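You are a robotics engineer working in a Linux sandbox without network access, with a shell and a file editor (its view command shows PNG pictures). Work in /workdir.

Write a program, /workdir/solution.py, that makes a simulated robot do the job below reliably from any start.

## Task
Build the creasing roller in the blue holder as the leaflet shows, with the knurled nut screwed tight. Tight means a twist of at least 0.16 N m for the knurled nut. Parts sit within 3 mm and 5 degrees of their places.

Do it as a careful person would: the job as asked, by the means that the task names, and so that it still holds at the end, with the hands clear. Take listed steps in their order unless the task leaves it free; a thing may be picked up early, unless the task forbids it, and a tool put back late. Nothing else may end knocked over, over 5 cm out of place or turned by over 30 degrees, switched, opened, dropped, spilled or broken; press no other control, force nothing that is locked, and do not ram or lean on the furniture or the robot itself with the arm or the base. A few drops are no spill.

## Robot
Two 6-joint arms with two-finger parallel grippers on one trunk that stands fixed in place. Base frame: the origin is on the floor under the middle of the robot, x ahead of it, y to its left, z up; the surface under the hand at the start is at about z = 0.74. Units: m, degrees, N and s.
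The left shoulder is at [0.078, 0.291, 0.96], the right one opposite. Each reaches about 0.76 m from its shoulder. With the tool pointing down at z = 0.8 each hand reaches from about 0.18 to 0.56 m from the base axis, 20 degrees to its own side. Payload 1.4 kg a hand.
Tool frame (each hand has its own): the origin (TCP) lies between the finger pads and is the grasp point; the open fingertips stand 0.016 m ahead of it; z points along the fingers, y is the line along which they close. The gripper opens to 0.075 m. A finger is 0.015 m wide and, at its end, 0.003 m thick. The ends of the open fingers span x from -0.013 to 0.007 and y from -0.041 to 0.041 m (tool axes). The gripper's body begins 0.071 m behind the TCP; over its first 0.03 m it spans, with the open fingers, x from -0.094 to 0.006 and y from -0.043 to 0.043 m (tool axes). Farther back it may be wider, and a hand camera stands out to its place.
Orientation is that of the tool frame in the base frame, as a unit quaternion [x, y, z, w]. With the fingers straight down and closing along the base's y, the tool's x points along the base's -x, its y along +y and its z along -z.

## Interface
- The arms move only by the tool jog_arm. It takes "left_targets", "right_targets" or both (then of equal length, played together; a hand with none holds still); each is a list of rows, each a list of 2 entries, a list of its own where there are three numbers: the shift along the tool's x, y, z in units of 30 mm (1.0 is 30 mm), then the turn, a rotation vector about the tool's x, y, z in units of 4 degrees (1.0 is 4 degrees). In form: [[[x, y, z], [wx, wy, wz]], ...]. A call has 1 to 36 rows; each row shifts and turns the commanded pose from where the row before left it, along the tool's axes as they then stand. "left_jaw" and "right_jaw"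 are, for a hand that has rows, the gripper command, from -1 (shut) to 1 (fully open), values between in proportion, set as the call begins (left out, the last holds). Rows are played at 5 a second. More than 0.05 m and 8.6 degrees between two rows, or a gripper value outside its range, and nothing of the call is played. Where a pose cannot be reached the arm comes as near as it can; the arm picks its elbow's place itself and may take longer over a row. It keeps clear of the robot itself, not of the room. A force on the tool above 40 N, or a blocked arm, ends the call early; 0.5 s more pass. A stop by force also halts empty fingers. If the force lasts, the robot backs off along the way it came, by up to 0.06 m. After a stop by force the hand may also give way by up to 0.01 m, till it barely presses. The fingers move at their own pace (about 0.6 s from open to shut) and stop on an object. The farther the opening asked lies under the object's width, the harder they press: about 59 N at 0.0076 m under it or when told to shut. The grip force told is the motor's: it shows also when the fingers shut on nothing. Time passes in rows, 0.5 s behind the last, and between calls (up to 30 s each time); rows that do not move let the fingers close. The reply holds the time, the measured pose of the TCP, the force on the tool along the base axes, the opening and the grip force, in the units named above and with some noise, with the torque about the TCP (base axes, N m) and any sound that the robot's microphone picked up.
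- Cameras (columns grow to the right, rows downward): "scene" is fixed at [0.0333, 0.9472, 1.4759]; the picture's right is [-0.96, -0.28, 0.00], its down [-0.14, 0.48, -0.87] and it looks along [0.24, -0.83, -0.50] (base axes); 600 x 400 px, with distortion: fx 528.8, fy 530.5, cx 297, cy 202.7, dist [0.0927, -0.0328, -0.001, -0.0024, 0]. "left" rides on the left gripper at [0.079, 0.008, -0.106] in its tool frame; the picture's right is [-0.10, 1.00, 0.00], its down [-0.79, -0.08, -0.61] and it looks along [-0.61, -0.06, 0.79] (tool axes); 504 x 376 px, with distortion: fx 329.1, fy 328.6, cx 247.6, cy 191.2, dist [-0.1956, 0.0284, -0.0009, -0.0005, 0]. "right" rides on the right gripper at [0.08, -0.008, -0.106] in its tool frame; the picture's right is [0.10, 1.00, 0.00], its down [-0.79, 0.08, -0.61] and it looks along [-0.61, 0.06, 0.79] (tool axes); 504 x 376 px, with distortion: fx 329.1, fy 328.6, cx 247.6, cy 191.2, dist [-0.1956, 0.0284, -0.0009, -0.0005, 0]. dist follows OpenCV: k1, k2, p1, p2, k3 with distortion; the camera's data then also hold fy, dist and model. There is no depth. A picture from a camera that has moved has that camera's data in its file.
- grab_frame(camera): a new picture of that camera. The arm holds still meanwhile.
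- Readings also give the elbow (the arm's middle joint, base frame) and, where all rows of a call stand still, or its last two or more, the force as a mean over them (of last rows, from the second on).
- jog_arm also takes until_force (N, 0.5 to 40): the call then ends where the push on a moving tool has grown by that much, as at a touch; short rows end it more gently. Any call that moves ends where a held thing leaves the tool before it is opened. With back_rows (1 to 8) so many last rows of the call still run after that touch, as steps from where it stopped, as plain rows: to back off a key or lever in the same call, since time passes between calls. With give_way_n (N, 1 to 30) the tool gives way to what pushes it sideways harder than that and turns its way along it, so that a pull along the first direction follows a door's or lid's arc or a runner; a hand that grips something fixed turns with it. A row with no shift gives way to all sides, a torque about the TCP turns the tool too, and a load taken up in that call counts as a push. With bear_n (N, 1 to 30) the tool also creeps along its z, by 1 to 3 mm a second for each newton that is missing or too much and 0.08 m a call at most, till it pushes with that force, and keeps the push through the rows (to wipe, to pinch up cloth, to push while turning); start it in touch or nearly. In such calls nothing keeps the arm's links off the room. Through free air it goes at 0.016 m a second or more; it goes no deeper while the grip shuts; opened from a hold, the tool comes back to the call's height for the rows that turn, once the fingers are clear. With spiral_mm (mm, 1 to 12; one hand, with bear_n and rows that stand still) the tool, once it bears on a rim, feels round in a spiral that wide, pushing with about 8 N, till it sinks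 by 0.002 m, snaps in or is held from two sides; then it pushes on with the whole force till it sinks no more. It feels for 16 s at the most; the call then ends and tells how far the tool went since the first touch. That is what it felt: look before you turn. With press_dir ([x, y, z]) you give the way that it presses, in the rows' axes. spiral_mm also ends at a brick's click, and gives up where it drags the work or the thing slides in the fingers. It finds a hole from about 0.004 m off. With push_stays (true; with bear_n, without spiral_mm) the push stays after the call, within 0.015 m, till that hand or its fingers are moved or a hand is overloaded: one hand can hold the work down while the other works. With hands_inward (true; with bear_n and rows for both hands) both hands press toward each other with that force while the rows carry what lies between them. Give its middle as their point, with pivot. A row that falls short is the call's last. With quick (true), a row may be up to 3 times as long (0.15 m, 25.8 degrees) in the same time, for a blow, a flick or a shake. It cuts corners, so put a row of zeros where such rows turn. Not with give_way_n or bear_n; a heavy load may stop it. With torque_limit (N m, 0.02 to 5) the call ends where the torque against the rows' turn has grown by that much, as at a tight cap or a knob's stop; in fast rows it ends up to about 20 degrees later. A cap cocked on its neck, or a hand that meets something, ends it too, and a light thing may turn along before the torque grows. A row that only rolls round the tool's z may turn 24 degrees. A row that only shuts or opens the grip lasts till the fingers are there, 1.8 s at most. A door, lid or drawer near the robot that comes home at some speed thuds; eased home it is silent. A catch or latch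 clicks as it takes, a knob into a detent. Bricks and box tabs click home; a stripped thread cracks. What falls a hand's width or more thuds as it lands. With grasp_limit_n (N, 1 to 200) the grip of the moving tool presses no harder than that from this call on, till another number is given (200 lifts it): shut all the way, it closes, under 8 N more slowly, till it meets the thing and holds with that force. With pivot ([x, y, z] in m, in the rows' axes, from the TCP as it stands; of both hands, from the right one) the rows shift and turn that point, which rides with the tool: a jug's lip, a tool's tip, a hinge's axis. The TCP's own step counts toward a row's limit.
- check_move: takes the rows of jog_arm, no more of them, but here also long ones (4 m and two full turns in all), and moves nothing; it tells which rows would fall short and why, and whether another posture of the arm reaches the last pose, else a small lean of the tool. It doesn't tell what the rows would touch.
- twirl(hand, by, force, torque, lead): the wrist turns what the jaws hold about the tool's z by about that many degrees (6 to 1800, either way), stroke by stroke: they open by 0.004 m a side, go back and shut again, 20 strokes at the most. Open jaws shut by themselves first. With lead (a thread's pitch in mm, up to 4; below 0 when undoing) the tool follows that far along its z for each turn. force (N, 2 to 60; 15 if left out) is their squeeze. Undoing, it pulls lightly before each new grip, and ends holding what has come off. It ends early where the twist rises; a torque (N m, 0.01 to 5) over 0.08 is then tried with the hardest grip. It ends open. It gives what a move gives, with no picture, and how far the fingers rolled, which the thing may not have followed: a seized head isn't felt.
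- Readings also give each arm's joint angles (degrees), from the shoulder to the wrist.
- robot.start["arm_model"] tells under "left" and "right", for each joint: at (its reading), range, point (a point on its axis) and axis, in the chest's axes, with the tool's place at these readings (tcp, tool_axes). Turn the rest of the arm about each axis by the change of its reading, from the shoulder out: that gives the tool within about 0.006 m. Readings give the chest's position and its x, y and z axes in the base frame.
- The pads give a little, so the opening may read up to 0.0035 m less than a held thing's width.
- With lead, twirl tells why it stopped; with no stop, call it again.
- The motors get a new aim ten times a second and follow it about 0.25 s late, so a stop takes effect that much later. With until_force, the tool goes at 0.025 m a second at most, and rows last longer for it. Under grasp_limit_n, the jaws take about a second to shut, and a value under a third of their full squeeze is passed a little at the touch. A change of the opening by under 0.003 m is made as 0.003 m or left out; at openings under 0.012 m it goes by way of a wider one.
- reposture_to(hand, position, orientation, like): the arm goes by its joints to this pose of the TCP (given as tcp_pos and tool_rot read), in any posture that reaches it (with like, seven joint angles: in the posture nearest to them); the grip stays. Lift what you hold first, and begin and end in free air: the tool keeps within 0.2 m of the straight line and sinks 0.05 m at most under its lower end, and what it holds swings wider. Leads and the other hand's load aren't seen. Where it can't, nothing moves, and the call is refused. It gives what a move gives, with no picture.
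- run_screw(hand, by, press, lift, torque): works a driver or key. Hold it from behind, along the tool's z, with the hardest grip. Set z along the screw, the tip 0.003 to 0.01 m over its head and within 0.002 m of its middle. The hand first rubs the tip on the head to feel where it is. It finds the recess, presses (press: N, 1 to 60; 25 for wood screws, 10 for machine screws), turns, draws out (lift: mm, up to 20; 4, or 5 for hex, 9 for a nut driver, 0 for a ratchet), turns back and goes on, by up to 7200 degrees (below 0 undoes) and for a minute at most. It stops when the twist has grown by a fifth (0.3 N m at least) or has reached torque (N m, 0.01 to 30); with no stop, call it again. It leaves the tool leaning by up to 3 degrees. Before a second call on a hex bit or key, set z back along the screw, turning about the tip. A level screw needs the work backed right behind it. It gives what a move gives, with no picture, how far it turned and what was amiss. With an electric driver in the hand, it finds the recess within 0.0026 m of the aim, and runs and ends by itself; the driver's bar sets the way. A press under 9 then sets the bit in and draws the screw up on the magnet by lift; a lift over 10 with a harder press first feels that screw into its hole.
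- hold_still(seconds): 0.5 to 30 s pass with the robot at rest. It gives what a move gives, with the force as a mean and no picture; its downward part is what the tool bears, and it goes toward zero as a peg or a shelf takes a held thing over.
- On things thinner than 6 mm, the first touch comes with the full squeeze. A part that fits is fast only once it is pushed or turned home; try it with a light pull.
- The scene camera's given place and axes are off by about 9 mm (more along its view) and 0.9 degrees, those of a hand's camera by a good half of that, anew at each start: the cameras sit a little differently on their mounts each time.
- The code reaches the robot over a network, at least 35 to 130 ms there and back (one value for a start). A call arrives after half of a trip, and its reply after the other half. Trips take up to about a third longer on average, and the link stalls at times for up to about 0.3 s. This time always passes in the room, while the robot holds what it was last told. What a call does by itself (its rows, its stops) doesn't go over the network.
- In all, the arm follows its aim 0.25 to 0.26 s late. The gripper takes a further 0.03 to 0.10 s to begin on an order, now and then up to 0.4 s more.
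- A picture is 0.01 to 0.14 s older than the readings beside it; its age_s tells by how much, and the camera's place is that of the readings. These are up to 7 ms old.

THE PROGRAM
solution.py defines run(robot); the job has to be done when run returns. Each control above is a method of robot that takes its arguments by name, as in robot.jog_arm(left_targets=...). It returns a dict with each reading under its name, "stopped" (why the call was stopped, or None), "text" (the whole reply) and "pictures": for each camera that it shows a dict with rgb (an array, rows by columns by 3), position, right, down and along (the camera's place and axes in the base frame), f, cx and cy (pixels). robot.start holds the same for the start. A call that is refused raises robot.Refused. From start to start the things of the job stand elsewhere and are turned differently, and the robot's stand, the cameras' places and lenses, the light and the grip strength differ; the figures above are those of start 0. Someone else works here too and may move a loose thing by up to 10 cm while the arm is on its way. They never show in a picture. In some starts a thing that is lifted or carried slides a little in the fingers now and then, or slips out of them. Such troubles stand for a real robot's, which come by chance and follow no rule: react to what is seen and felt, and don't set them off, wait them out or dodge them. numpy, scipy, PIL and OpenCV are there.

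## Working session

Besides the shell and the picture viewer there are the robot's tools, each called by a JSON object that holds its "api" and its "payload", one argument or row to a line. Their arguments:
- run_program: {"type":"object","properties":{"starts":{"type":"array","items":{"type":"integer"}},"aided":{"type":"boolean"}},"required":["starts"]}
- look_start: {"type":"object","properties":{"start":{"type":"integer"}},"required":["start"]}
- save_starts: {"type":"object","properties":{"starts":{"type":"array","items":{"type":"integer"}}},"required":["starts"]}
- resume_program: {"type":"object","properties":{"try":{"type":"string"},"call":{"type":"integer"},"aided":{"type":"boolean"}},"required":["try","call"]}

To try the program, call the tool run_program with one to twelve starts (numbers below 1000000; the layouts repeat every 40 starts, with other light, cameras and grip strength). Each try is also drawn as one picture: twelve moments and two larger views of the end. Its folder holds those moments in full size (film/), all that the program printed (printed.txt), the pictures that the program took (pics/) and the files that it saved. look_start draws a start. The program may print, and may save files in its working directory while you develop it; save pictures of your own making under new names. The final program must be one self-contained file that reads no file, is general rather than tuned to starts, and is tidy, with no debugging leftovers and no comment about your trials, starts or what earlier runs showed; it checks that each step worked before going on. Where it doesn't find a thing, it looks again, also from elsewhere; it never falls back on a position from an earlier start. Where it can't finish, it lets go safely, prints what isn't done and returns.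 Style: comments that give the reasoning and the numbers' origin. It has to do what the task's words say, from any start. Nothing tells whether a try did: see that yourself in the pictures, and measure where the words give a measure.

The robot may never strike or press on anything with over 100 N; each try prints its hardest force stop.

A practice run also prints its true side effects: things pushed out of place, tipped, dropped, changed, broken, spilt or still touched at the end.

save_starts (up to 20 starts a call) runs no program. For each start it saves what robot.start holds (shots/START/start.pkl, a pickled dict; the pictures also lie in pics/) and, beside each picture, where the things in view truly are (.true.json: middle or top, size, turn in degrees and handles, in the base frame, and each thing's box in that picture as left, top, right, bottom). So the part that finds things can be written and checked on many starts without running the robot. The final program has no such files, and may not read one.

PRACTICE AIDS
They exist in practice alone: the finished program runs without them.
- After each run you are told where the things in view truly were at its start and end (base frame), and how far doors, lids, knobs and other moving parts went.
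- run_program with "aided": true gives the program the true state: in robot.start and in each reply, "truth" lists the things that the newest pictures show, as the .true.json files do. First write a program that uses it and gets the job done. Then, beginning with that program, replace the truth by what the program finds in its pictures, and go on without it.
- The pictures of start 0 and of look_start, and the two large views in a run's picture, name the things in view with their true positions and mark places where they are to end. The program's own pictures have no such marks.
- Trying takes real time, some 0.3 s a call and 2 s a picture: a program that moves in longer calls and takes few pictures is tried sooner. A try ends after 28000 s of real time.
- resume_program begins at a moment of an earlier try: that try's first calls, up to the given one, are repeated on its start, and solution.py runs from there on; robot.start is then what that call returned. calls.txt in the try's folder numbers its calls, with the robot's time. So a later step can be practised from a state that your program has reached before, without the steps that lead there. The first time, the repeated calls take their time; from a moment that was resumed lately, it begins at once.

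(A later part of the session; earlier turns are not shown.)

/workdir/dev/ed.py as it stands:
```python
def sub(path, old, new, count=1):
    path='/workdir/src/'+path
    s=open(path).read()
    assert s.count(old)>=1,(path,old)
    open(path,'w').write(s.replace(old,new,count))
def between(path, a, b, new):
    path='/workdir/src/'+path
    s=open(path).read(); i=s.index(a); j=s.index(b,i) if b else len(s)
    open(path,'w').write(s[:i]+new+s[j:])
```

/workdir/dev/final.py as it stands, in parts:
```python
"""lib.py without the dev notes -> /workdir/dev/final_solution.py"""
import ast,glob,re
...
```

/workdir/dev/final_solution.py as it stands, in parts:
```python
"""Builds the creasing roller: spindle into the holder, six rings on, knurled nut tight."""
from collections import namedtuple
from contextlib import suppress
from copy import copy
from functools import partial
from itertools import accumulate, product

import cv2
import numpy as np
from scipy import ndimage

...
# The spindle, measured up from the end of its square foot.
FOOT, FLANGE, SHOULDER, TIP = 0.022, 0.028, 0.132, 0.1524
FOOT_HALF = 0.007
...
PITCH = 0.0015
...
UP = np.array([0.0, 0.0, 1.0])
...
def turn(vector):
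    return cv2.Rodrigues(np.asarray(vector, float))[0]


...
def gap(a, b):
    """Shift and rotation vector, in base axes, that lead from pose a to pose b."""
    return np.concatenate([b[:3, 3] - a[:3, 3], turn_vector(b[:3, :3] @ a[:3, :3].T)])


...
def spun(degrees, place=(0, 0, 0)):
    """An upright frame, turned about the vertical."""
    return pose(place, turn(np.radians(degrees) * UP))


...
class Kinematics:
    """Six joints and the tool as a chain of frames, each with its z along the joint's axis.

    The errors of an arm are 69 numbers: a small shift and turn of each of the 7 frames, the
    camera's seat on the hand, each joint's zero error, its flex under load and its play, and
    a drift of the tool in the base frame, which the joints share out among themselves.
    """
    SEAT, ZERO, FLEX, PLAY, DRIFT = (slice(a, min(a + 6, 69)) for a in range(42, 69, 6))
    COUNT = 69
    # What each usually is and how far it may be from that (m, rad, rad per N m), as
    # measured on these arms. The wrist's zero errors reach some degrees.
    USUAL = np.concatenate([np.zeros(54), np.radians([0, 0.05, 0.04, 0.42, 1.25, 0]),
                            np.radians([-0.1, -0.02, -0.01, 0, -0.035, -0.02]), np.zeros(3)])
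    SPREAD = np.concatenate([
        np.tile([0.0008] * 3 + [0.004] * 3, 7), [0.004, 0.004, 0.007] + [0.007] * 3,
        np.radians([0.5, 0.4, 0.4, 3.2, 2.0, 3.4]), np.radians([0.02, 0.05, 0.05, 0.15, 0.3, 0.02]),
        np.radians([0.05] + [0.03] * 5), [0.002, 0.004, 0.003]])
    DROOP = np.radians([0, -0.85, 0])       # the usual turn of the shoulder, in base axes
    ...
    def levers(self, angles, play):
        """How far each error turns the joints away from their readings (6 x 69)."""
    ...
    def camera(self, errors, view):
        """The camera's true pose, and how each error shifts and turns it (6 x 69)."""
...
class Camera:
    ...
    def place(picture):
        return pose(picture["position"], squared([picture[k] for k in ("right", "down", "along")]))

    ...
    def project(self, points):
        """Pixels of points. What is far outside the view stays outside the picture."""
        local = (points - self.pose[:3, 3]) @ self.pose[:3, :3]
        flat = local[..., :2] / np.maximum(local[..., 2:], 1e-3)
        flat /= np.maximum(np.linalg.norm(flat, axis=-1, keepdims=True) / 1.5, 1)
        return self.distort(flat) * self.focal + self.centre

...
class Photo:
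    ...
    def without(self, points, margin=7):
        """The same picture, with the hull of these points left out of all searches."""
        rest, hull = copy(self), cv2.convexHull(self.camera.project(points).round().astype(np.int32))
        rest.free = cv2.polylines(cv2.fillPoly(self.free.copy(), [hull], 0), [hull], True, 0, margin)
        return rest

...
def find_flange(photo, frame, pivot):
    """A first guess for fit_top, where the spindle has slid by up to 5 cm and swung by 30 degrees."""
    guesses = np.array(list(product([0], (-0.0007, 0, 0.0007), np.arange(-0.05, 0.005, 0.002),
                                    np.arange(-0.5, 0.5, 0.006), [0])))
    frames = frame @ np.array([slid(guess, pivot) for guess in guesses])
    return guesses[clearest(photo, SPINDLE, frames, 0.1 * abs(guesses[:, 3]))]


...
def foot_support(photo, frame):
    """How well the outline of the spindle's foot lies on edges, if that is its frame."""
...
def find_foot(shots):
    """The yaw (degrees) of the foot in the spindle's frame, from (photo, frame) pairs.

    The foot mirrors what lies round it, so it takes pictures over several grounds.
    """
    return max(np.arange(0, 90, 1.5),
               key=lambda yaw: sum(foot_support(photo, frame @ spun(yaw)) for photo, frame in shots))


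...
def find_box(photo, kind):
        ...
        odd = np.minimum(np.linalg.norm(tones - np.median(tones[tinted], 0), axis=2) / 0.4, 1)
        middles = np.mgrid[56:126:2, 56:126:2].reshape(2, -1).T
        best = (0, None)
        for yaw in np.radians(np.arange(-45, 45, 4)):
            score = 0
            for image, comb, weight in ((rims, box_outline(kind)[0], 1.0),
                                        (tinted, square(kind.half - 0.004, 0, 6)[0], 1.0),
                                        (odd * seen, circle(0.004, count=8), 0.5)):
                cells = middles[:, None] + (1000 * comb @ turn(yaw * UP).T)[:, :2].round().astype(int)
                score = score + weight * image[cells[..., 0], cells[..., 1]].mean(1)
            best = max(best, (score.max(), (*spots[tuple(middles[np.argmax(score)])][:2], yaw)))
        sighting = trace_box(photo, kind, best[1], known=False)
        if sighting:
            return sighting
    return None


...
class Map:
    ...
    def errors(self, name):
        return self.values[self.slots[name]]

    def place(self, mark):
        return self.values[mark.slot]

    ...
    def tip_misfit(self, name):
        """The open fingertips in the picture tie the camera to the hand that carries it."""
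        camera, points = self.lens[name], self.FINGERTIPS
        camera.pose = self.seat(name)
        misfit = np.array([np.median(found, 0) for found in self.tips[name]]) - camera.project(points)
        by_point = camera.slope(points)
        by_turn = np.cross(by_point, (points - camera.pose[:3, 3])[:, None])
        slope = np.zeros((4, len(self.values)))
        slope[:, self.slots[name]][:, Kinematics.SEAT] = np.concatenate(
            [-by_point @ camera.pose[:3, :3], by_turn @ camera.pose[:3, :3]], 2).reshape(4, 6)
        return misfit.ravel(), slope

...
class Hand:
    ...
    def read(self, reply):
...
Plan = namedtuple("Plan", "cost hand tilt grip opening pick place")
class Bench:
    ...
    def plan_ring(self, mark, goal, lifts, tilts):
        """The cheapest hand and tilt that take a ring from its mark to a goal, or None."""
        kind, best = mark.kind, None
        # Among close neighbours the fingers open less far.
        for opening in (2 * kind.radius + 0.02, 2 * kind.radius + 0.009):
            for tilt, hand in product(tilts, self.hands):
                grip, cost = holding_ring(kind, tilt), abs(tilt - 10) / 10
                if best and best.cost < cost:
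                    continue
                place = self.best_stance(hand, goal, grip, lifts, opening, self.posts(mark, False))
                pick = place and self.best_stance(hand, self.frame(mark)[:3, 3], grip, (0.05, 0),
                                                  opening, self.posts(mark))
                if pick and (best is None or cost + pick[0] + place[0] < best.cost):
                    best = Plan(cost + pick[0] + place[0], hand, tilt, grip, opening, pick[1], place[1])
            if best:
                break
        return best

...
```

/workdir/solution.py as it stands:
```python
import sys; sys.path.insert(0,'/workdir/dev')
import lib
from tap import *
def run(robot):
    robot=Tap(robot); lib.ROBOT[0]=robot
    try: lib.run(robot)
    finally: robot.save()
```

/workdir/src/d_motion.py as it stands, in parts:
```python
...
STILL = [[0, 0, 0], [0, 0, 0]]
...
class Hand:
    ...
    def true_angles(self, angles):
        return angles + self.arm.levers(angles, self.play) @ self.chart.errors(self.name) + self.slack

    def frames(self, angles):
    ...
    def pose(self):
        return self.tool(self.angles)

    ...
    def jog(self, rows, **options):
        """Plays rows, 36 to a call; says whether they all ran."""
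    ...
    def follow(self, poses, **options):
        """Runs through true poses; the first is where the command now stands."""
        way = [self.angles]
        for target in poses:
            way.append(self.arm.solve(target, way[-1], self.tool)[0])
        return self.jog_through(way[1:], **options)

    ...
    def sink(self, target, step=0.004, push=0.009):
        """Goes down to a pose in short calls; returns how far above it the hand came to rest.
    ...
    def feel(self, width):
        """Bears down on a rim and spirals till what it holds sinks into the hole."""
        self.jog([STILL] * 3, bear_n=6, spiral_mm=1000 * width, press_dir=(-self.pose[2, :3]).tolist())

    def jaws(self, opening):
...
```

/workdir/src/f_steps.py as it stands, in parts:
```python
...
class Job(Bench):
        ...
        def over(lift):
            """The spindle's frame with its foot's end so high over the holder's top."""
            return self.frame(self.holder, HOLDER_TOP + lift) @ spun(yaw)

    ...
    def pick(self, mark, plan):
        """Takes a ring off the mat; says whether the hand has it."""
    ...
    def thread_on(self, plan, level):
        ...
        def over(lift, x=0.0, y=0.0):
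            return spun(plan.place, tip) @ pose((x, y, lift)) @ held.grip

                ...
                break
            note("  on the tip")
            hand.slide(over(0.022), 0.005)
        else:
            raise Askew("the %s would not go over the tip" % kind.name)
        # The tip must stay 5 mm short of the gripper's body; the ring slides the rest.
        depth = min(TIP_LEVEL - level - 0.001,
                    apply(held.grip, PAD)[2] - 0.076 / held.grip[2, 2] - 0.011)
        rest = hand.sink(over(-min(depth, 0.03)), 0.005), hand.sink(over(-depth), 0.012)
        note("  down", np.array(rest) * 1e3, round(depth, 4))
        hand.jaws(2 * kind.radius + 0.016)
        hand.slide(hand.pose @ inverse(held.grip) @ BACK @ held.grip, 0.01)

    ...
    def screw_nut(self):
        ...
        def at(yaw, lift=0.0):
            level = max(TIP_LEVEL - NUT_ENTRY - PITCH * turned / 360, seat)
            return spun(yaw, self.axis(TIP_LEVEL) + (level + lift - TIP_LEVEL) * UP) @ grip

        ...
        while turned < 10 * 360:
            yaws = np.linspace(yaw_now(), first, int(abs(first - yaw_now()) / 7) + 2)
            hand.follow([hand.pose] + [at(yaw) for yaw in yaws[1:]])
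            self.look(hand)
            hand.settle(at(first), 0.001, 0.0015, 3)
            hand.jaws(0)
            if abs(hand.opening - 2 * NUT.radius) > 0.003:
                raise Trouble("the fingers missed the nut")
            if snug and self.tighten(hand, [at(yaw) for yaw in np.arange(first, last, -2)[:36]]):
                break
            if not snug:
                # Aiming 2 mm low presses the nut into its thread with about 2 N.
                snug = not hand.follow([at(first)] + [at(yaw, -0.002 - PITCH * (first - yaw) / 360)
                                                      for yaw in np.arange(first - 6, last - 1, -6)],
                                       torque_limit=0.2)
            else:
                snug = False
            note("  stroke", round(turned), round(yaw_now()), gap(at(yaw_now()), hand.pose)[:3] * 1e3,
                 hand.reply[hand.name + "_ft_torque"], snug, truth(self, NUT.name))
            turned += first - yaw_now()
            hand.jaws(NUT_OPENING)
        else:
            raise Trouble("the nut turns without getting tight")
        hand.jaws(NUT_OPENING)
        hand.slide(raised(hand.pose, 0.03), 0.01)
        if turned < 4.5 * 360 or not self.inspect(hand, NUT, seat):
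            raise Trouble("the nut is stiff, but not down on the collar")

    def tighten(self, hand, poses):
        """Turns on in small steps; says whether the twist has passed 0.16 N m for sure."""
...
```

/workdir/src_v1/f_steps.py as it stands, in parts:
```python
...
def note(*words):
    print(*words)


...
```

```bash
cd /workdir; cat > /tmp/e9.py <<'E'
import sys; sys.path.insert(0,'/workdir/dev')
from ed import *
sub('a_base.py','''"""Builds the creasing roller: spindle into the holder, six rings on, knurled nut tight."""
''','''"""Builds the creasing roller: spindle into the holder, six rings on, knurled nut tight.

The arms' readings are off by millimetres and degrees, while the fits leave under a millimetre.
So both hand cameras first look the bench over, and one least-squares fit finds where things
lie together with each arm's errors. Every later picture goes into that fit, shows whether a
thing is still at its place, and measures how it sits in the fingers. Each part is let go only
where it was felt to sink, and then looked at. The nut is turned in strokes, and the last of
them goes in small steps till the wrist reads well over the twist that is asked.
"""
''')
sub('a_base.py','FOOT, FLANGE, SHOULDER, TIP = 0.022, 0.028, 0.132, 0.1524','FOOT, FLANGE, TIP = 0.022, 0.028, 0.1524')
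sub('a_base.py','''    SEAT, ZERO, FLEX, PLAY, DRIFT = (slice(a, min(a + 6, 69)) for a in range(42, 69, 6))
    COUNT = 69
''','''    COUNT, SEAT, PLAY = 69, slice(42, 48), slice(60, 66)
''')
sub('b_vision.py','''        rest, hull = copy(self), cv2.convexHull(self.camera.project(points).round().astype(np.int32))
        rest.free = cv2.polylines(cv2.fillPoly(self.free.copy(), [hull], 0), [hull], True, 0, margin)
''','''        hull = [cv2.convexHull(self.camera.project(points).round().astype(np.int32))]
        rest = copy(self)
        rest.free = cv2.polylines(cv2.fillPoly(self.free.copy(), hull, 0), hull, True, 0, margin)
''')
sub('b_vision.py','"""A first guess for fit_top, where the spindle has slid by up to 5 cm and swung by 30 degrees."""','"""A guess for fit_top, where the spindle has slid by up to 5 cm and swung by 30 degrees."""')
sub('b_vision.py','''    return max(np.arange(0, 90, 1.5),
               key=lambda yaw: sum(foot_support(photo, frame @ spun(yaw)) for photo, frame in shots))
''','''    def support(yaw):
        return sum(foot_support(photo, frame @ spun(yaw)) for photo, frame in shots)

    return max(np.arange(0, 90, 1.5), key=support)
''')
sub('b_vision.py','''                cells = middles[:, None] + (1000 * comb @ turn(yaw * UP).T)[:, :2].round().astype(int)
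''','''                teeth = 1000 * comb @ turn(yaw * UP).T
                cells = middles[:, None] + teeth[:, :2].round().astype(int)
''')
sub('c_map.py','''        misfit = np.array([np.median(found, 0) for found in self.tips[name]]) - camera.project(points)
''','''        misfit = [np.median(found, 0) for found in self.tips[name]] - camera.project(points)
''')
sub('d_motion.py','''        return angles + self.arm.levers(angles, self.play) @ self.chart.errors(self.name) + self.slack
''','''        errors = self.chart.errors(self.name)
        return angles + self.arm.levers(angles, self.play) @ errors + self.slack
''')
sub('d_motion.py','''        self.jog([STILL] * 3, bear_n=6, spiral_mm=1000 * width, press_dir=(-self.pose[2, :3]).tolist())
''','''        down = (-self.pose[2, :3]).tolist()
        self.jog([STILL] * 3, bear_n=6, spiral_mm=1000 * width, press_dir=down)
''')
sub('e_job.py','''                if pick and (best is None or cost + pick[0] + place[0] < best.cost):
                    best = Plan(cost + pick[0] + place[0], hand, tilt, grip, opening, pick[1], place[1])
''','''                cost += pick[0] + place[0] if pick else np.inf
                if cost < (best.cost if best else np.inf):
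                    best = Plan(cost, hand, tilt, grip, opening, pick[1], place[1])
''')
sub('f_steps.py','''        rest = hand.sink(over(-min(depth, 0.03)), 0.005), hand.sink(over(-depth), 0.012)
        note("  down", np.array(rest) * 1e3, round(depth, 4))
''','''        hand.sink(over(-min(depth, 0.03)), 0.005)
        hand.sink(over(-depth), 0.012)
        note("  down", gap(over(-depth), hand.pose)[2:3] * 1e3, round(depth, 4))
''')
between('f_steps.py','            if snug and self.tighten(','            note("  stroke"','''            if not snug:
                # Aiming 2 mm low presses the nut into its thread with about 2 N.
                stroke = [at(yaw, -0.002 - PITCH * (first - yaw) / 360)
                          for yaw in np.arange(first - 6, last - 1, -6)]
                snug = not hand.follow([at(first)] + stroke, torque_limit=0.2)
            elif self.tighten(hand, [at(yaw) for yaw in np.arange(first, last, -2)[:36]]):
                break
            else:
                snug = False
''')
E
python /tmp/e9.py; bash dev/build.sh; python dev/final.py; awk 'length>100 {print FILENAME": "FNR": "length": "$0}' dev/final_solution.py; grep -n "#" dev/final_solution.py | grep -v -- "----" | cut -c1-130 | sed -n 1,200p | wc -l; grep -n -i -E "trial|start [0-9]|run [0-9]|earlier|debug|observed|measured" dev/final_solution.py
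```

```text
1910 lines; longest 100
106
21:# The job. Sizes (m) and colours were measured on the parts; the order is the leaflet's.
38:# The spindle, measured up from the end of its square foot.
161:    # measured on these arms. The wrist's zero errors reach some degrees.
841:        """A new mark for a thing that may have shifted, so that earlier pictures don't hold it."""
```

```bash
cd /workdir; cp dev/final_solution.py solution.py; python -c "import ast;ast.parse(open('solution.py').read())"; grep -n -E "open\(|import " solution.py
```

```text
10:from collections import namedtuple
11:from contextlib import suppress
12:from copy import copy
13:from functools import partial
14:from itertools import accumulate, product
16:import cv2
17:import numpy as np
18:from scipy import ndimage
```

{"api": "run_program", "payload": {
  "starts": [300,301,302,303,304,305,306,307,308,309,310,311],
  "aided": false
}}

```text
start 300: the program ran to its end; ended at 175 s after 81 calls; force stops 0; side effects: none; picture: runs/049_start300/film.png
truly, at the start (base frame, m): steel spindle middle [0.554, 0.139, 0.824], turned -128.0 degrees; feed wheel middle [0.593, -0.013, 0.749], turned -32.0 degrees; short spacer middle [0.486, -0.24, 0.748], turned 53.0 degrees; creasing wheel middle [0.411, -0.111, 0.747], turned -89.0 degrees; long spacer middle [0.326, 0.117, 0.756], turned 139.0 degrees; creasing wheel middle [0.588, -0.117, 0.747], turned -144.0 degrees; steel collar middle [0.462, -0.358, 0.746], turned 175.0 degrees; knurled nut middle [0.453, 0.097, 0.747], turned 166.0 degrees; gusset envelope bottom flap middle [0.333, 0.45, 0.741], turned to 0.0 degrees (shut 90.0, open 0.0); gusset envelope bottom gusset middle [0.381, 0.45, 0.741], turned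 to 0.0 degrees (shut 90.0, open 0.0); gusset envelope middle [0.449, 0.45, 0.741], turned -90.0 degrees; gusset envelope right gusset middle [0.449, 0.36, 0.741], turned to -0.0 degrees (shut 90.0, open 0.0); gusset envelope right flap middle [0.449, 0.331, 0.741], turned to -0.0 degrees (shut 90.0, open 0.0); gusset envelope left gusset middle [0.449, 0.54, 0.741], turned to -0.0 degrees (shut 90.0, open 0.0); gusset envelope left flap middle [0.449, 0.569, 0.741], turned to -0.0 degrees (shut 90.0, open 0.0); gusset envelope top gusset middle [0.519, 0.45, 0.741], turned to 0.0 degrees (shut 90.0, open 0.0)
truly, at the end (base frame, m): steel spindle middle [0.55, 0.035, 0.75], turned 18.0 degrees; feed wheel middle [0.594, -0.013, 0.749], turned -32.0 degrees; short spacer middle [0.486, -0.24, 0.748], turned 53.0 degrees; creasing wheel middle [0.411, -0.111, 0.747], turned -89.0 degrees; long spacer middle [0.326, 0.117, 0.756], turned 139.0 degrees; creasing wheel middle [0.588, -0.117, 0.747], turned -144.0 degrees; steel collar middle [0.462, -0.358, 0.746], turned 175.0 degrees; knurled nut middle [0.453, 0.097, 0.747], turned 166.0 degrees; gusset envelope bottom flap middle [0.333, 0.45, 0.741], turned to 0.0 degrees (shut 90.0, open 0.0); gusset envelope bottom gusset middle [0.381, 0.45, 0.741], turned to 0.0 degrees (shut 90.0, open 0.0); gusset envelope right gusset middle [0.449, 0.36, 0.741], turned to -0.0 degrees (shut 90.0, open 0.0); gusset envelope right flap middle [0.449, 0.331, 0.741], turned to -0.0 degrees (shut 90.0, open 0.0); gusset envelope middle [0.449, 0.45, 0.741], turned -90.0 degrees; gusset envelope left gusset middle [0.449, 0.54, 0.741], turned to -0.0 degrees (shut 90.0, open 0.0); gusset envelope left flap middle [0.449, 0.569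, 0.741], turned to -0.0 degrees (shut 90.0, open 0.0); gusset envelope top gusset middle [0.519, 0.45, 0.741], turned to 0.0 degrees (shut 90.0, open 0.0)
truly, parts that move: gusset envelope bottom flap turns from 90 (shut) to 0 (open) degrees: 0 at the start, 0 to 0 on the way, 0 at the end; gusset envelope bottom gusset turns from 90 (shut) to 0 (open) degrees: 0 at the start, 0 to 0 on the way, 0 at the end; gusset envelope right gusset turns from 90 (shut) to 0 (open) degrees: -0 at the start, -0 to -0 on the way, -0 at the end; gusset envelope right flap turns from 90 (shut) to 0 (open) degrees: -0 at the start, -0 to -0 on the way, -0 at the end; gusset envelope left gusset turns from 90 (shut) to 0 (open) degrees: -0 at the start, -0 to -0 on the way, -0 at the end; gusset envelope left flap turns from 90 (shut) to 0 (open) degrees: -0 at the start, -0 to -0 on the way, -0 at the end; gusset envelope top gusset turns from 90 (shut) to 0 (open) degrees: 0 at the start, 0 to 0 on the way, 0 at the end; gusset envelope top flap turns from 90 (shut) to 0 (open) degrees: 0 at the start, 0 to 0 on the way, 0 at the end
Could not put the spindle into the holder: the spindle slipped out of the fingers.
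Not done: put the spindle into the holder; put the feed wheel on; put the short spacer on; put the creasing wheel on; put the long spacer on; put the creasing wheel on; put the steel collar on; put the knurled nut on; screw the nut tight; take the hands away.

start 301: the program ran to its end; ended at 902 s after 550 calls; force stops 0; side effects: none; picture: runs/049_start301/film.png
truly, at the start (base frame, m): steel spindle middle [0.486, 0.103, 0.824], turned -66.0 degrees; feed wheel middle [0.234, -0.01, 0.749], turned -151.0 degrees; short spacer middle [0.52, -0.106, 0.748], turned -52.0 degrees; creasing wheel middle [0.393, 0.09, 0.747], turned 2.0 degrees; long spacer middle [0.259, 0.092, 0.756], turned -32.0 degrees; creasing wheel middle [0.317, -0.101, 0.747], turned -115.0 degrees; steel collar middle [0.528, -0.046, 0.746], turned 151.0 degrees; knurled nut middle [0.483, -0.329, 0.747], turned -124.0 degrees; spindle block middle [0.486, 0.103, 0.755], turned -66.0 degrees; gusset envelope right flap middle [0.349, 0.331, 0.741], turned to -0.0 degrees (shut 90.0, open 0.0); gusset envelope right gusset middle [0.349, 0.36, 0.741], turned to -0.0 degrees (shut 90.0, open 0.0); leaflet middle [0.696, -0.035, 0.873], turned -99.0 degrees; gusset envelope bottom flap middle [0.233, 0.45, 0.741], turned to 0.0 degrees (shut 90.0, open 0.0); gusset envelope bottom gusset middle [0.281, 0.45, 0.741], turned to 0.0 degrees (shut 90.0, open 0.0)
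truly, at the end (base frame, m): steel spindle middle [0.387, -0.05, 0.828], turned -93.0 degrees; feed wheel middle [0.387, -0.05, 0.789], turned 148.0 degrees; short spacer middle [0.387, -0.05, 0.806], turned -56.0 degrees; creasing wheel middle [0.387, -0.05, 0.821], turned -13.0 degrees; long spacer middle [0.387, -0.05, 0.844], turned -62.0 degrees; creasing wheel middle [0.387, -0.049, 0.867], turned -156.0 degrees; steel collar middle [0.387, -0.05, 0.88], turned 145.0 degrees; knurled nut middle [0.387, -0.05, 0.894], turned -87.0 degrees; spindle block middle [0.484, 0.105, 0.755], turned -66.0 degrees
truly, parts that move: gusset envelope right flap turns from 90 (shut) to 0 (open) degrees: -0 at the start, -0 to -0 on the way, -0 at the end; gusset envelope right gusset turns from 90 (shut) to 0 (open) degrees: -0 at the start, -0 to -0 on the way, -0 at the end; gusset envelope bottom flap turns from 90 (shut) to 0 (open) degrees: 0 at the start, 0 to 0 on the way, 0 at the end; gusset envelope bottom gusset turns from 90 (shut) to 0 (open) degrees: 0 at the start, 0 to 0 on the way, 0 at the end; gusset envelope top gusset turns from 90 (shut) to 0 (open) degrees: 0 at the start, 0 to 0 on the way, 0 at the end; gusset envelope top flap turns from 90 (shut) to 0 (open) degrees: 0 at the start, 0 to 0 on the way, 0 at the end; gusset envelope tab turns from 90 (shut) to 0 (open) degrees: 0 at the start, 0 to 0 on the way, 0 at the end; gusset envelope left gusset turns from 90 (shut) to 0 (open) degrees: -0 at the start, -0 to -0 on the way, -0 at the end
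Trying again: the creasing wheel slipped out of the fingers.
Trying again: the creasing wheel slipped out of the fingers.
Trying again: the knurled nut slipped out of the fingers.
The creasing roller is built and its nut is tight.

start 302: the program ran to its end; ended at 806 s after 471 calls; force stops 0; side effects: none; picture: runs/049_start302/film.png
truly, at the start (base frame, m): steel spindle middle [0.495, 0.221, 0.824], turned -66.0 degrees; feed wheel middle [0.392, 0.26, 0.749], turned -176.0 degrees; short spacer middle [0.332, -0.136, 0.748], turned 85.0 degrees; creasing wheel middle [0.391, -0.232, 0.747], turned 61.0 degrees; long spacer middle [0.283, 0.156, 0.756], turned 167.0 degrees; creasing wheel middle [0.329, 0.065, 0.747], turned 45.0 degrees; steel collar middle [0.514, 0.086, 0.746], turned -2.0 degrees; knurled nut middle [0.477, -0.028, 0.747], turned 46.0 degrees; spindle block middle [0.495, 0.221, 0.755], turned -66.0 degrees; gusset envelope right flap middle [0.399, 0.431, 0.741], turned to -0.0 degrees (shut 90.0, open 0.0); gusset envelope right gusset middle [0.399, 0.46, 0.741], turned to -0.0 degrees (shut 90.0, open 0.0); gusset envelope bottom gusset middle [0.331, 0.55, 0.741], turned to 0.0 degrees (shut 90.0, open 0.0); gusset envelope middle [0.399, 0.55, 0.741], turned -90.0 degrees; gusset envelope bottom flap middle [0.283, 0.55, 0.741], turned to 0.0 degrees (shut 90.0, open 0.0); gusset envelope top gusset middle [0.469, 0.55, 0.741], turned to 0.0 degrees (shut 90.0, open 0.0); gusset envelope top flap middle [0.504, 0.55, 0.741], turned to 0.0 degrees (shut 90.0, open 0.0)
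truly, at the end (base frame, m): steel spindle middle [0.437, 0.05, 0.828], turned -93.0 degrees; feed wheel middle [0.437, 0.05, 0.789], turned 158.0 degrees; short spacer middle [0.436, 0.05, 0.806], turned 105.0 degrees; creasing wheel middle [0.437, 0.05, 0.821], turned 85.0 degrees; long spacer middle [0.438, 0.05, 0.844], turned 179.0 degrees; creasing wheel middle [0.437, 0.05, 0.867], turned 20.0 degrees; steel collar middle [0.437, 0.05, 0.88], turned -20.0 degrees; knurled nut middle [0.437, 0.05, 0.894], turned 38.0 degrees; gusset envelope right flap middle [0.399, 0.431, 0.741], turned to -0.0 degrees (shut 90.0, open 0.0); gusset envelope right gusset middle [0.399, 0.46, 0.741], turned to -0.0 degrees (shut 90.0, open 0.0); gusset envelope bottom flap middle [0.283, 0.55, 0.741], turned to 0.0 degrees (shut 90.0, open 0.0); gusset envelope bottom gusset middle [0.331, 0.55, 0.741], turned to 0.0 degrees (shut 90.0, open 0.0); gusset envelope middle [0.399, 0.55, 0.741], turned -90.0 degrees; spindle block middle [0.492, 0.221, 0.755], turned -66.0 degrees; gusset envelope top gusset middle [0.469, 0.55, 0.741], turned to 0.0 degrees (shut 90.0, open 0.0); gusset envelope left gusset middle [0.399, 0.64, 0.741], turned to -0.0 degrees (shut 90.0, open 0.0)
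truly, parts that move: gusset envelope right flap turns from 90 (shut) to 0 (open) degrees: -0 at the start, -0 to -0 on the way, -0 at the end; gusset envelope right gusset turns from 90 (shut) to 0 (open) degrees: -0 at the start, -0 to -0 on the way, -0 at the end; gusset envelope bottom gusset turns from 90 (shut) to 0 (open) degrees: 0 at the start, 0 to 0 on the way, 0 at the end; gusset envelope bottom flap turns from 90 (shut) to 0 (open) degrees: 0 at the start, 0 to 0 on the way, 0 at the end; gusset envelope top gusset turns from 90 (shut) to 0 (open) degrees: 0 at the start, 0 to 0 on the way, 0 at the end; gusset envelope top flap turns from 90 (shut) to 0 (open) degrees: 0 at the start, 0 to 0 on the way, 0 at the end; gusset envelope tab turns from 90 (shut) to 0 (open) degrees: 0 at the start, 0 to 0 on the way, 0 at the end; gusset envelope left gusset turns from 90 (shut) to 0 (open) degrees: -0 at the start, -0 to -0 on the way, -0 at the end
The creasing roller is built and its nut is tight.

start 303: the program ran to its end; ended at 870 s after 503 calls; force stops 0; side effects: none; picture: runs/049_start303/film.png
truly, at the start (base frame, m): steel spindle middle [0.469, 0.129, 0.824], turned -61.0 degrees; feed wheel middle [0.568, 0.073, 0.749], turned 46.0 degrees; short spacer middle [0.362, 0.026, 0.748], turned -136.0 degrees; creasing wheel middle [0.551, -0.328, 0.747], turned 146.0 degrees; long spacer middle [0.596, -0.036, 0.756], turned 80.0 degrees; creasing wheel middle [0.431, 0.008, 0.747], turned -128.0 degrees; steel collar middle [0.325, -0.254, 0.746], turned -11.0 degrees; knurled nut middle [0.545, -0.237, 0.747], turned 108.0 degrees; spindle block middle [0.469, 0.129, 0.755], turned -61.0 degrees; gusset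 envelope right flap middle [0.449, 0.331, 0.741], turned to -0.0 degrees (shut 90.0, open 0.0); gusset envelope right gusset middle [0.449, 0.36, 0.741], turned to -0.0 degrees (shut 90.0, open 0.0); gusset envelope bottom flap middle [0.333, 0.45, 0.741], turned to 0.0 degrees (shut 90.0, open 0.0); gusset envelope bottom gusset middle [0.381, 0.45, 0.741], turned to 0.0 degrees (shut 90.0, open 0.0); gusset envelope middle [0.449, 0.45, 0.741], turned -90.0 degrees; gusset envelope top gusset middle [0.519, 0.45, 0.741], turned to 0.0 degrees (shut 90.0, open 0.0)
truly, at the end (base frame, m): steel spindle middle [0.487, -0.05, 0.828], turned -93.0 degrees; feed wheel middle [0.487, -0.05, 0.789], turned 27.0 degrees; short spacer middle [0.487, -0.05, 0.806], turned -157.0 degrees; creasing wheel middle [0.486, -0.05, 0.867], turned 176.0 degrees; long spacer middle [0.487, -0.05, 0.844], turned 67.0 degrees; creasing wheel middle [0.487, -0.05, 0.821], turned -132.0 degrees; steel collar middle [0.487, -0.05, 0.88], turned -11.0 degrees; knurled nut middle [0.487, -0.05, 0.894], turned 128.0 degrees; spindle block middle [0.463, 0.131, 0.755], turned -61.0 degrees
truly, parts that move: gusset envelope right flap turns from 90 (shut) to 0 (open) degrees: -0 at the start, -0 to -0 on the way, -0 at the end; gusset envelope right gusset turns from 90 (shut) to 0 (open) degrees: -0 at the start, -0 to -0 on the way, -0 at the end; gusset envelope bottom flap turns from 90 (shut) to 0 (open) degrees: 0 at the start, 0 to 0 on the way, 0 at the end; gusset envelope bottom gusset turns from 90 (shut) to 0 (open) degrees: 0 at the start, 0 to 0 on the way, 0 at the end; gusset envelope top gusset turns from 90 (shut) to 0 (open) degrees: 0 at the start, 0 to 0 on the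 way, 0 at the end; gusset envelope top flap turns from 90 (shut) to 0 (open) degrees: 0 at the start, 0 to 0 on the way, 0 at the end; gusset envelope tab turns from 90 (shut) to 0 (open) degrees: 0 at the start, 0 to 0 on the way, 0 at the end; gusset envelope left gusset turns from 90 (shut) to 0 (open) degrees: -0 at the start, -0 to -0 on the way, -0 at the end
The creasing roller is built and its nut is tight.

start 304: the program ran to its end; ended at 841 s after 515 calls; force stops 0; side effects: none; picture: runs/049_start304/film.png
truly, at the start (base frame, m): steel spindle middle [0.375, 0.154, 0.824], turned -76.0 degrees; feed wheel middle [0.306, 0.271, 0.749], turned 73.0 degrees; short spacer middle [0.328, 0.062, 0.748], turned -101.0 degrees; creasing wheel middle [0.213, -0.118, 0.747], turned 53.0 degrees; long spacer middle [0.379, -0.097, 0.756], turned -84.0 degrees; creasing wheel middle [0.394, -0.194, 0.747], turned 129.0 degrees; steel collar middle [0.443, -0.096, 0.746], turned -121.0 degrees; knurled nut middle [0.265, 0.157, 0.747], turned 84.0 degrees; spindle block middle [0.375, 0.154, 0.755], turned -76.0 degrees; leaflet middle [0.655, -0.05, 0.873], turned -83.0 degrees; gusset envelope right flap middle [0.349, 0.381, 0.741], turned to -0.0 degrees (shut 90.0, open 0.0); gusset envelope right gusset middle [0.349, 0.41, 0.741], turned to -0.0 degrees (shut 90.0, open 0.0)
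truly, at the end (base frame, m): steel spindle middle [0.387, 0.0, 0.828], turned -93.0 degrees; feed wheel middle [0.387, 0.0, 0.789], turned -13.0 degrees; short spacer middle [0.387, 0.001, 0.806], turned -146.0 degrees; creasing wheel middle [0.387, 0.0, 0.867], turned 55.0 degrees; long spacer middle [0.387, 0.0, 0.844], turned -65.0 degrees; creasing wheel middle [0.387, 0.0, 0.821], turned 149.0 degrees; steel collar middle [0.387, 0.0, 0.88], turned -113.0 degrees; knurled nut middle [0.387, 0.0, 0.894], turned 57.0 degrees; gusset envelope right flap middle [0.349, 0.381, 0.741], turned to -0.0 degrees (shut 90.0, open 0.0); gusset envelope right gusset middle [0.349, 0.41, 0.741], turned to -0.0 degrees (shut 90.0, open 0.0); gusset envelope bottom flap middle [0.233, 0.5, 0.741], turned to 0.0 degrees (shut 90.0, open 0.0); gusset envelope bottom gusset middle [0.281, 0.5, 0.741], turned to 0.0 degrees (shut 90.0, open 0.0); gusset envelope middle [0.349, 0.5, 0.741], turned -90.0 degrees; gusset envelope top gusset middle [0.419, 0.5, 0.741], turned to 0.0 degrees (shut 90.0, open 0.0); gusset envelope left gusset middle [0.349, 0.59, 0.741], turned to -0.0 degrees (shut 90.0, open 0.0); spindle block middle [0.372, 0.155, 0.755], turned -77.0 degrees
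truly, parts that move: gusset envelope right flap turns from 90 (shut) to 0 (open) degrees: -0 at the start, -0 to -0 on the way, -0 at the end; gusset envelope right gusset turns from 90 (shut) to 0 (open) degrees: -0 at the start, -0 to -0 on the way, -0 at the end; gusset envelope bottom gusset turns from 90 (shut) to 0 (open) degrees: 0 at the start, 0 to 0 on the way, 0 at the end; gusset envelope bottom flap turns from 90 (shut) to 0 (open) degrees: 0 at the start, 0 to 0 on the way, 0 at the end; gusset envelope top gusset turns from 90 (shut) to 0 (open) degrees: 0 at the start, 0 to 0 on the way, 0 at the end; gusset envelope top flap turns from 90 (shut) to 0 (open) degrees: 0 at the start, 0 to 0 on the way, 0 at the end; gusset envelope tab turns from 90 (shut) to 0 (open) degrees: 0 at the start, 0 to 0 on the way, 0 at the end; gusset envelope left gusset turns from 90 (shut) to 0 (open) degrees: -0 at the start, -0 to -0 on the way, -0 at the end
The creasing roller is built and its nut is tight.

start 305: the program ran to its end; ended at 769 s after 474 calls; force stops 0; side effects: none; picture: runs/049_start305/film.png
truly, at the start (base frame, m): steel spindle middle [0.428, 0.126, 0.824], turned -81.0 degrees; feed wheel middle [0.275, 0.171, 0.749], turned -34.0 degrees; short spacer middle [0.542, 0.064, 0.748], turned -125.0 degrees; creasing wheel middle [0.283, -0.009, 0.747], turned -89.0 degrees; long spacer middle [0.363, -0.019, 0.756], turned 31.0 degrees; creasing wheel middle [0.533, 0.123, 0.747], turned -179.0 degrees; steel collar middle [0.524, -0.086, 0.746], turned 134.0 degrees; knurled nut middle [0.31, -0.191, 0.747], turned 126.0 degrees; spindle block middle [0.428, 0.126, 0.755], turned -81.0 degrees; gusset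 envelope right flap middle [0.399, 0.381, 0.741], turned to -0.0 degrees (shut 90.0, open 0.0); gusset envelope right gusset middle [0.399, 0.41, 0.741], turned to -0.0 degrees (shut 90.0, open 0.0); gusset envelope bottom flap middle [0.283, 0.5, 0.741], turned to 0.0 degrees (shut 90.0, open 0.0); gusset envelope bottom gusset middle [0.331, 0.5, 0.741], turned to 0.0 degrees (shut 90.0, open 0.0)
truly, at the end (base frame, m): steel spindle middle [0.437, 0.0, 0.828], turned -93.0 degrees; feed wheel middle [0.437, 0.0, 0.789], turned -64.0 degrees; short spacer middle [0.437, 0.0, 0.806], turned -122.0 degrees; creasing wheel middle [0.437, 0.0, 0.867], turned -106.0 degrees; long spacer middle [0.437, -0.001, 0.844], turned 53.0 degrees; creasing wheel middle [0.437, 0.0, 0.821], turned 160.0 degrees; steel collar middle [0.437, 0.0, 0.88], turned 145.0 degrees; knurled nut middle [0.437, 0.0, 0.894], turned 119.0 degrees; gusset envelope bottom flap middle [0.283, 0.5, 0.741], turned to 0.0 degrees (shut 90.0, open 0.0); gusset envelope bottom gusset middle [0.331, 0.5, 0.741], turned to 0.0 degrees (shut 90.0, open 0.0); gusset envelope right flap middle [0.399, 0.381, 0.741], turned to -0.0 degrees (shut 90.0, open 0.0); gusset envelope right gusset middle [0.399, 0.41, 0.741], turned to -0.0 degrees (shut 90.0, open 0.0); gusset envelope middle [0.399, 0.5, 0.741], turned -90.0 degrees; gusset envelope top gusset middle [0.469, 0.5, 0.741], turned to 0.0 degrees (shut 90.0, open 0.0); gusset envelope top flap middle [0.505, 0.5, 0.741], turned to 0.0 degrees (shut 90.0, open 0.0); spindle block middle [0.424, 0.127, 0.755], turned -81.0 degrees
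truly, parts that move: gusset envelope right flap turns from 90 (shut) to 0 (open) degrees: -0 at the start, -0 to -0 on the way, -0 at the end; gusset envelope right gusset turns from 90 (shut) to 0 (open) degrees: -0 at the start, -0 to -0 on the way, -0 at the end; gusset envelope bottom flap turns from 90 (shut) to 0 (open) degrees: 0 at the start, 0 to 0 on the way, 0 at the end; gusset envelope bottom gusset turns from 90 (shut) to 0 (open) degrees: 0 at the start, 0 to 0 on the way, 0 at the end; gusset envelope top gusset turns from 90 (shut) to 0 (open) degrees: 0 at the start, 0 to 0 on the way, 0 at the end; gusset envelope top flap turns from 90 (shut) to 0 (open) degrees: 0 at the start, 0 to 0 on the way, 0 at the end; gusset envelope tab turns from 90 (shut) to 0 (open) degrees: 0 at the start, 0 to 0 on the way, 0 at the end; gusset envelope left gusset turns from 90 (shut) to 0 (open) degrees: -0 at the start, -0 to -0 on the way, -0 at the end
The creasing roller is built and its nut is tight.

start 306: the program ran to its end; ended at 795 s after 463 calls; force stops 0; side effects: none; picture: runs/049_start306/film.png
truly, at the start (base frame, m): steel spindle middle [0.42, 0.2, 0.824], turned -88.0 degrees; feed wheel middle [0.47, -0.036, 0.749], turned 5.0 degrees; short spacer middle [0.273, 0.071, 0.748], turned -94.0 degrees; creasing wheel middle [0.464, 0.073, 0.747], turned 165.0 degrees; long spacer middle [0.499, 0.166, 0.756], turned -40.0 degrees; creasing wheel middle [0.309, -0.135, 0.747], turned 142.0 degrees; steel collar middle [0.27, -0.046, 0.746], turned 99.0 degrees; knurled nut middle [0.506, -0.261, 0.747], turned -100.0 degrees; spindle block middle [0.42, 0.2, 0.755], turned -88.0 degrees; gusset envelope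 right flap middle [0.349, 0.381, 0.741], turned to -0.0 degrees (shut 90.0, open 0.0); gusset envelope right gusset middle [0.349, 0.41, 0.741], turned to -0.0 degrees (shut 90.0, open 0.0); gusset envelope middle [0.349, 0.5, 0.741], turned -90.0 degrees; gusset envelope bottom gusset middle [0.281, 0.5, 0.741], turned to 0.0 degrees (shut 90.0, open 0.0); gusset envelope top gusset middle [0.419, 0.5, 0.741], turned to 0.0 degrees (shut 90.0, open 0.0); gusset envelope top flap middle [0.455, 0.5, 0.741], turned to 0.0 degrees (shut 90.0, open 0.0); gusset envelope tab middle [0.492, 0.5, 0.741], turned to 0.0 degrees (shut 90.0, open 0.0)
truly, at the end (base frame, m): steel spindle middle [0.387, 0.0, 0.828], turned -93.0 degrees; feed wheel middle [0.387, 0.0, 0.789], turned 11.0 degrees; short spacer middle [0.387, 0.0, 0.806], turned -115.0 degrees; creasing wheel middle [0.387, 0.0, 0.821], turned 149.0 degrees; long spacer middle [0.387, 0.0, 0.844], turned -68.0 degrees; creasing wheel middle [0.387, 0.0, 0.867], turned 147.0 degrees; steel collar middle [0.387, 0.0, 0.88], turned 117.0 degrees; knurled nut middle [0.387, 0.0, 0.894], turned -65.0 degrees; gusset envelope right flap middle [0.349, 0.381, 0.741], turned to -0.0 degrees (shut 90.0, open 0.0); gusset envelope right gusset middle [0.349, 0.41, 0.741], turned to -0.0 degrees (shut 90.0, open 0.0); gusset envelope middle [0.349, 0.5, 0.741], turned -90.0 degrees; gusset envelope top gusset middle [0.419, 0.5, 0.741], turned to 0.0 degrees (shut 90.0, open 0.0); spindle block middle [0.416, 0.2, 0.755], turned -88.0 degrees; gusset envelope left gusset middle [0.349, 0.59, 0.741], turned to -0.0 degrees (shut 90.0, open 0.0); gusset envelope top flap middle [0.455, 0.5, 0.741], turned to 0.0 degrees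 (shut 90.0, open 0.0); gusset envelope tab middle [0.492, 0.5, 0.741], turned to 0.0 degrees (shut 90.0, open 0.0)
truly, parts that move: gusset envelope right flap turns from 90 (shut) to 0 (open) degrees: -0 at the start, -0 to -0 on the way, -0 at the end; gusset envelope right gusset turns from 90 (shut) to 0 (open) degrees: -0 at the start, -0 to -0 on the way, -0 at the end; gusset envelope bottom gusset turns from 90 (shut) to 0 (open) degrees: 0 at the start, 0 to 0 on the way, 0 at the end; gusset envelope top gusset turns from 90 (shut) to 0 (open) degrees: 0 at the start, 0 to 0 on the way, 0 at the end; gusset envelope top flap turns from 90 (shut) to 0 (open) degrees: 0 at the start, 0 to 0 on the way, 0 at the end; gusset envelope tab turns from 90 (shut) to 0 (open) degrees: 0 at the start, 0 to 0 on the way, 0 at the end; gusset envelope bottom flap turns from 90 (shut) to 0 (open) degrees: 0 at the start, 0 to 0 on the way, 0 at the end; gusset envelope left gusset turns from 90 (shut) to 0 (open) degrees: -0 at the start, -0 to -0 on the way, -0 at the end
The creasing roller is built and its nut is tight.

start 307: the program ran to its end; ended at 810 s after 483 calls; force stops 0; side effects: none; picture: runs/049_start307/film.png
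truly, at the start (base frame, m): steel spindle middle [0.468, 0.148, 0.824], turned -108.0 degrees; feed wheel middle [0.302, -0.059, 0.749], turned -140.0 degrees; short spacer middle [0.307, 0.012, 0.748], turned 88.0 degrees; creasing wheel middle [0.206, 0.223, 0.747], turned 73.0 degrees; long spacer middle [0.328, 0.072, 0.756], turned -17.0 degrees; creasing wheel middle [0.397, -0.17, 0.747], turned 36.0 degrees; steel collar middle [0.503, -0.113, 0.746], turned 104.0 degrees; knurled nut middle [0.344, 0.199, 0.747], turned 166.0 degrees; spindle block middle [0.468, 0.148, 0.755], turned -108.0 degrees; gusset envelope right flap middle [0.349, 0.381, 0.741], turned to -0.0 degrees (shut 90.0, open 0.0); gusset envelope right gusset middle [0.349, 0.41, 0.741], turned to -0.0 degrees (shut 90.0, open 0.0); leaflet middle [0.703, -0.025, 0.873], turned -86.0 degrees; gusset envelope bottom gusset middle [0.281, 0.5, 0.741], turned to 0.0 degrees (shut 90.0, open 0.0); gusset envelope middle [0.349, 0.5, 0.741], turned -90.0 degrees; gusset envelope bottom flap middle [0.233, 0.5, 0.741], turned to 0.0 degrees (shut 90.0, open 0.0)
truly, at the end (base frame, m): steel spindle middle [0.387, 0.0, 0.828], turned -93.0 degrees; feed wheel middle [0.387, 0.0, 0.789], turned -130.0 degrees; short spacer middle [0.387, 0.0, 0.806], turned 50.0 degrees; creasing wheel middle [0.387, 0.0, 0.867], turned 53.0 degrees; long spacer middle [0.387, 0.0, 0.844], turned -36.0 degrees; creasing wheel middle [0.387, 0.0, 0.821], turned 52.0 degrees; steel collar middle [0.387, 0.0, 0.88], turned 117.0 degrees; knurled nut middle [0.387, 0.0, 0.894], turned 139.0 degrees; gusset envelope right flap middle [0.349, 0.381, 0.741], turned to -0.0 degrees (shut 90.0, open 0.0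); gusset envelope right gusset middle [0.349, 0.41, 0.741], turned to -0.0 degrees (shut 90.0, open 0.0); gusset envelope middle [0.349, 0.5, 0.741], turned -90.0 degrees; gusset envelope top gusset middle [0.419, 0.5, 0.741], turned to 0.0 degrees (shut 90.0, open 0.0); gusset envelope top flap middle [0.454, 0.5, 0.741], turned to 0.0 degrees (shut 90.0, open 0.0); gusset envelope tab middle [0.492, 0.5, 0.741], turned to 0.0 degrees (shut 90.0, open 0.0); spindle block middle [0.466, 0.148, 0.755], turned -108.0 degrees
truly, parts that move: gusset envelope right flap turns from 90 (shut) to 0 (open) degrees: -0 at the start, -0 to -0 on the way, -0 at the end; gusset envelope right gusset turns from 90 (shut) to 0 (open) degrees: -0 at the start, -0 to -0 on the way, -0 at the end; gusset envelope bottom gusset turns from 90 (shut) to 0 (open) degrees: 0 at the start, 0 to 0 on the way, 0 at the end; gusset envelope bottom flap turns from 90 (shut) to 0 (open) degrees: 0 at the start, 0 to 0 on the way, 0 at the end; gusset envelope top gusset turns from 90 (shut) to 0 (open) degrees: 0 at the start, 0 to 0 on the way, 0 at the end; gusset envelope top flap turns from 90 (shut) to 0 (open) degrees: 0 at the start, 0 to 0 on the way, 0 at the end; gusset envelope tab turns from 90 (shut) to 0 (open) degrees: 0 at the start, 0 to 0 on the way, 0 at the end; gusset envelope left gusset turns from 90 (shut) to 0 (open) degrees: -0 at the start, -0 to -0 on the way, -0 at the end
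The creasing roller is built and its nut is tight.

start 308: the program ran to its end; ended at 820 s after 503 calls; force stops 0; side effects: none; picture: runs/049_start308/film.png
truly, at the start (base frame, m): steel spindle middle [0.533, 0.095, 0.824], turned -81.0 degrees; feed wheel middle [0.326, 0.067, 0.749], turned 170.0 degrees; short spacer middle [0.568, -0.104, 0.748], turned -70.0 degrees; creasing wheel middle [0.464, -0.222, 0.747], turned -177.0 degrees; long spacer middle [0.406, -0.017, 0.756], turned -157.0 degrees; creasing wheel middle [0.332, -0.101, 0.747], turned -172.0 degrees; steel collar middle [0.531, -0.194, 0.746], turned 115.0 degrees; knurled nut middle [0.475, -0.135, 0.747], turned -86.0 degrees; spindle block middle [0.533, 0.095, 0.755], turned -81.0 degrees; gusset envelope right flap middle [0.449, 0.331, 0.741], turned to -0.0 degrees (shut 90.0, open 0.0); gusset envelope right gusset middle [0.449, 0.36, 0.741], turned to -0.0 degrees (shut 90.0, open 0.0)
truly, at the end (base frame, m): steel spindle middle [0.487, -0.05, 0.828], turned -93.0 degrees; feed wheel middle [0.487, -0.05, 0.789], turned 146.0 degrees; short spacer middle [0.487, -0.05, 0.806], turned -61.0 degrees; creasing wheel middle [0.487, -0.05, 0.821], turned -159.0 degrees; long spacer middle [0.486, -0.05, 0.844], turned 177.0 degrees; creasing wheel middle [0.487, -0.05, 0.867], turned -179.0 degrees; steel collar middle [0.487, -0.05, 0.88], turned 124.0 degrees; knurled nut middle [0.487, -0.05, 0.894], turned -126.0 degrees; gusset envelope bottom flap middle [0.333, 0.45, 0.741], turned to 0.0 degrees (shut 90.0, open 0.0); gusset envelope bottom gusset middle [0.381, 0.45, 0.741], turned to 0.0 degrees (shut 90.0, open 0.0); gusset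 envelope right gusset middle [0.449, 0.36, 0.741], turned to -0.0 degrees (shut 90.0, open 0.0); gusset envelope right flap middle [0.449, 0.331, 0.741], turned to -0.0 degrees (shut 90.0, open 0.0); gusset envelope middle [0.449, 0.45, 0.741], turned -90.0 degrees; gusset envelope top gusset middle [0.519, 0.45, 0.741], turned to 0.0 degrees (shut 90.0, open 0.0); gusset envelope top flap middle [0.555, 0.45, 0.741], turned to 0.0 degrees (shut 90.0, open 0.0); gusset envelope tab middle [0.592, 0.45, 0.741], turned to 0.0 degrees (shut 90.0, open 0.0)
truly, parts that move: gusset envelope right flap turns from 90 (shut) to 0 (open) degrees: -0 at the start, -0 to -0 on the way, -0 at the end; gusset envelope right gusset turns from 90 (shut) to 0 (open) degrees: -0 at the start, -0 to -0 on the way, -0 at the end; gusset envelope bottom flap turns from 90 (shut) to 0 (open) degrees: 0 at the start, 0 to 0 on the way, 0 at the end; gusset envelope bottom gusset turns from 90 (shut) to 0 (open) degrees: 0 at the start, 0 to 0 on the way, 0 at the end; gusset envelope top gusset turns from 90 (shut) to 0 (open) degrees: 0 at the start, 0 to 0 on the way, 0 at the end; gusset envelope top flap turns from 90 (shut) to 0 (open) degrees: 0 at the start, 0 to 0 on the way, 0 at the end; gusset envelope tab turns from 90 (shut) to 0 (open) degrees: 0 at the start, 0 to 0 on the way, 0 at the end; gusset envelope left gusset turns from 90 (shut) to 0 (open) degrees: -0 at the start, -0 to -0 on the way, -0 at the end
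Trying again: the steel collar slipped out of the fingers.
The creasing roller is built and its nut is tight.

start 309: the program ran to its end; ended at 835 s after 514 calls; force stops 0; side effects: none; picture: runs/049_start309/film.png
truly, at the start (base frame, m): steel spindle middle [0.363, 0.181, 0.824], turned -61.0 degrees; feed wheel middle [0.379, 0.292, 0.749], turned 164.0 degrees; short spacer middle [0.393, -0.208, 0.748], turned -117.0 degrees; creasing wheel middle [0.233, 0.221, 0.747], turned -3.0 degrees; long spacer middle [0.509, 0.172, 0.756], turned -62.0 degrees; creasing wheel middle [0.499, -0.135, 0.747], turned -59.0 degrees; steel collar middle [0.273, -0.041, 0.746], turned 40.0 degrees; knurled nut middle [0.23, -0.203, 0.747], turned 25.0 degrees; spindle block middle [0.363, 0.181, 0.755], turned -61.0 degrees; gusset envelope right flap middle [0.349, 0.381, 0.741], turned to -0.0 degrees (shut 90.0, open 0.0); gusset envelope right gusset middle [0.349, 0.41, 0.741], turned to -0.0 degrees (shut 90.0, open 0.0); gusset envelope middle [0.349, 0.5, 0.741], turned -90.0 degrees; leaflet middle [0.668, 0.003, 0.873], turned -91.0 degrees; gusset envelope top gusset middle [0.419, 0.5, 0.741], turned to 0.0 degrees (shut 90.0, open 0.0); gusset envelope bottom gusset middle [0.281, 0.5, 0.741], turned to 0.0 degrees (shut 90.0, open 0.0); gusset envelope top flap middle [0.455, 0.5, 0.741], turned to 0.0 degrees (shut 90.0, open 0.0)
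truly, at the end (base frame, m): steel spindle middle [0.387, 0.0, 0.828], turned -93.0 degrees; feed wheel middle [0.387, -0.001, 0.789], turned 120.0 degrees; short spacer middle [0.387, -0.001, 0.806], turned -101.0 degrees; creasing wheel middle [0.387, 0.0, 0.867], turned 36.0 degrees; long spacer middle [0.387, -0.001, 0.844], turned -92.0 degrees; creasing wheel middle [0.387, 0.0, 0.821], turned -39.0 degrees; steel collar middle [0.387, -0.001, 0.88], turned 53.0 degrees; knurled nut middle [0.387, 0.0, 0.894], turned -25.0 degrees; gusset envelope right flap middle [0.349, 0.381, 0.741], turned to -0.0 degrees (shut 90.0, open 0.0); gusset envelope right gusset middle [0.349, 0.41, 0.741], turned to -0.0 degrees (shut 90.0, open 0.0); gusset envelope bottom gusset middle [0.281, 0.5, 0.741], turned to 0.0 degrees (shut 90.0, open 0.0); gusset envelope bottom flap middle [0.233, 0.5, 0.741], turned to 0.0 degrees (shut 90.0, open 0.0); gusset envelope middle [0.349, 0.5, 0.741], turned -90.0 degrees; gusset envelope top gusset middle [0.419, 0.5, 0.741], turned to 0.0 degrees (shut 90.0, open 0.0); spindle block middle [0.361, 0.182, 0.755], turned -61.0 degrees; gusset envelope top flap middle [0.455, 0.5, 0.741], turned to 0.0 degrees (shut 90.0, open 0.0)
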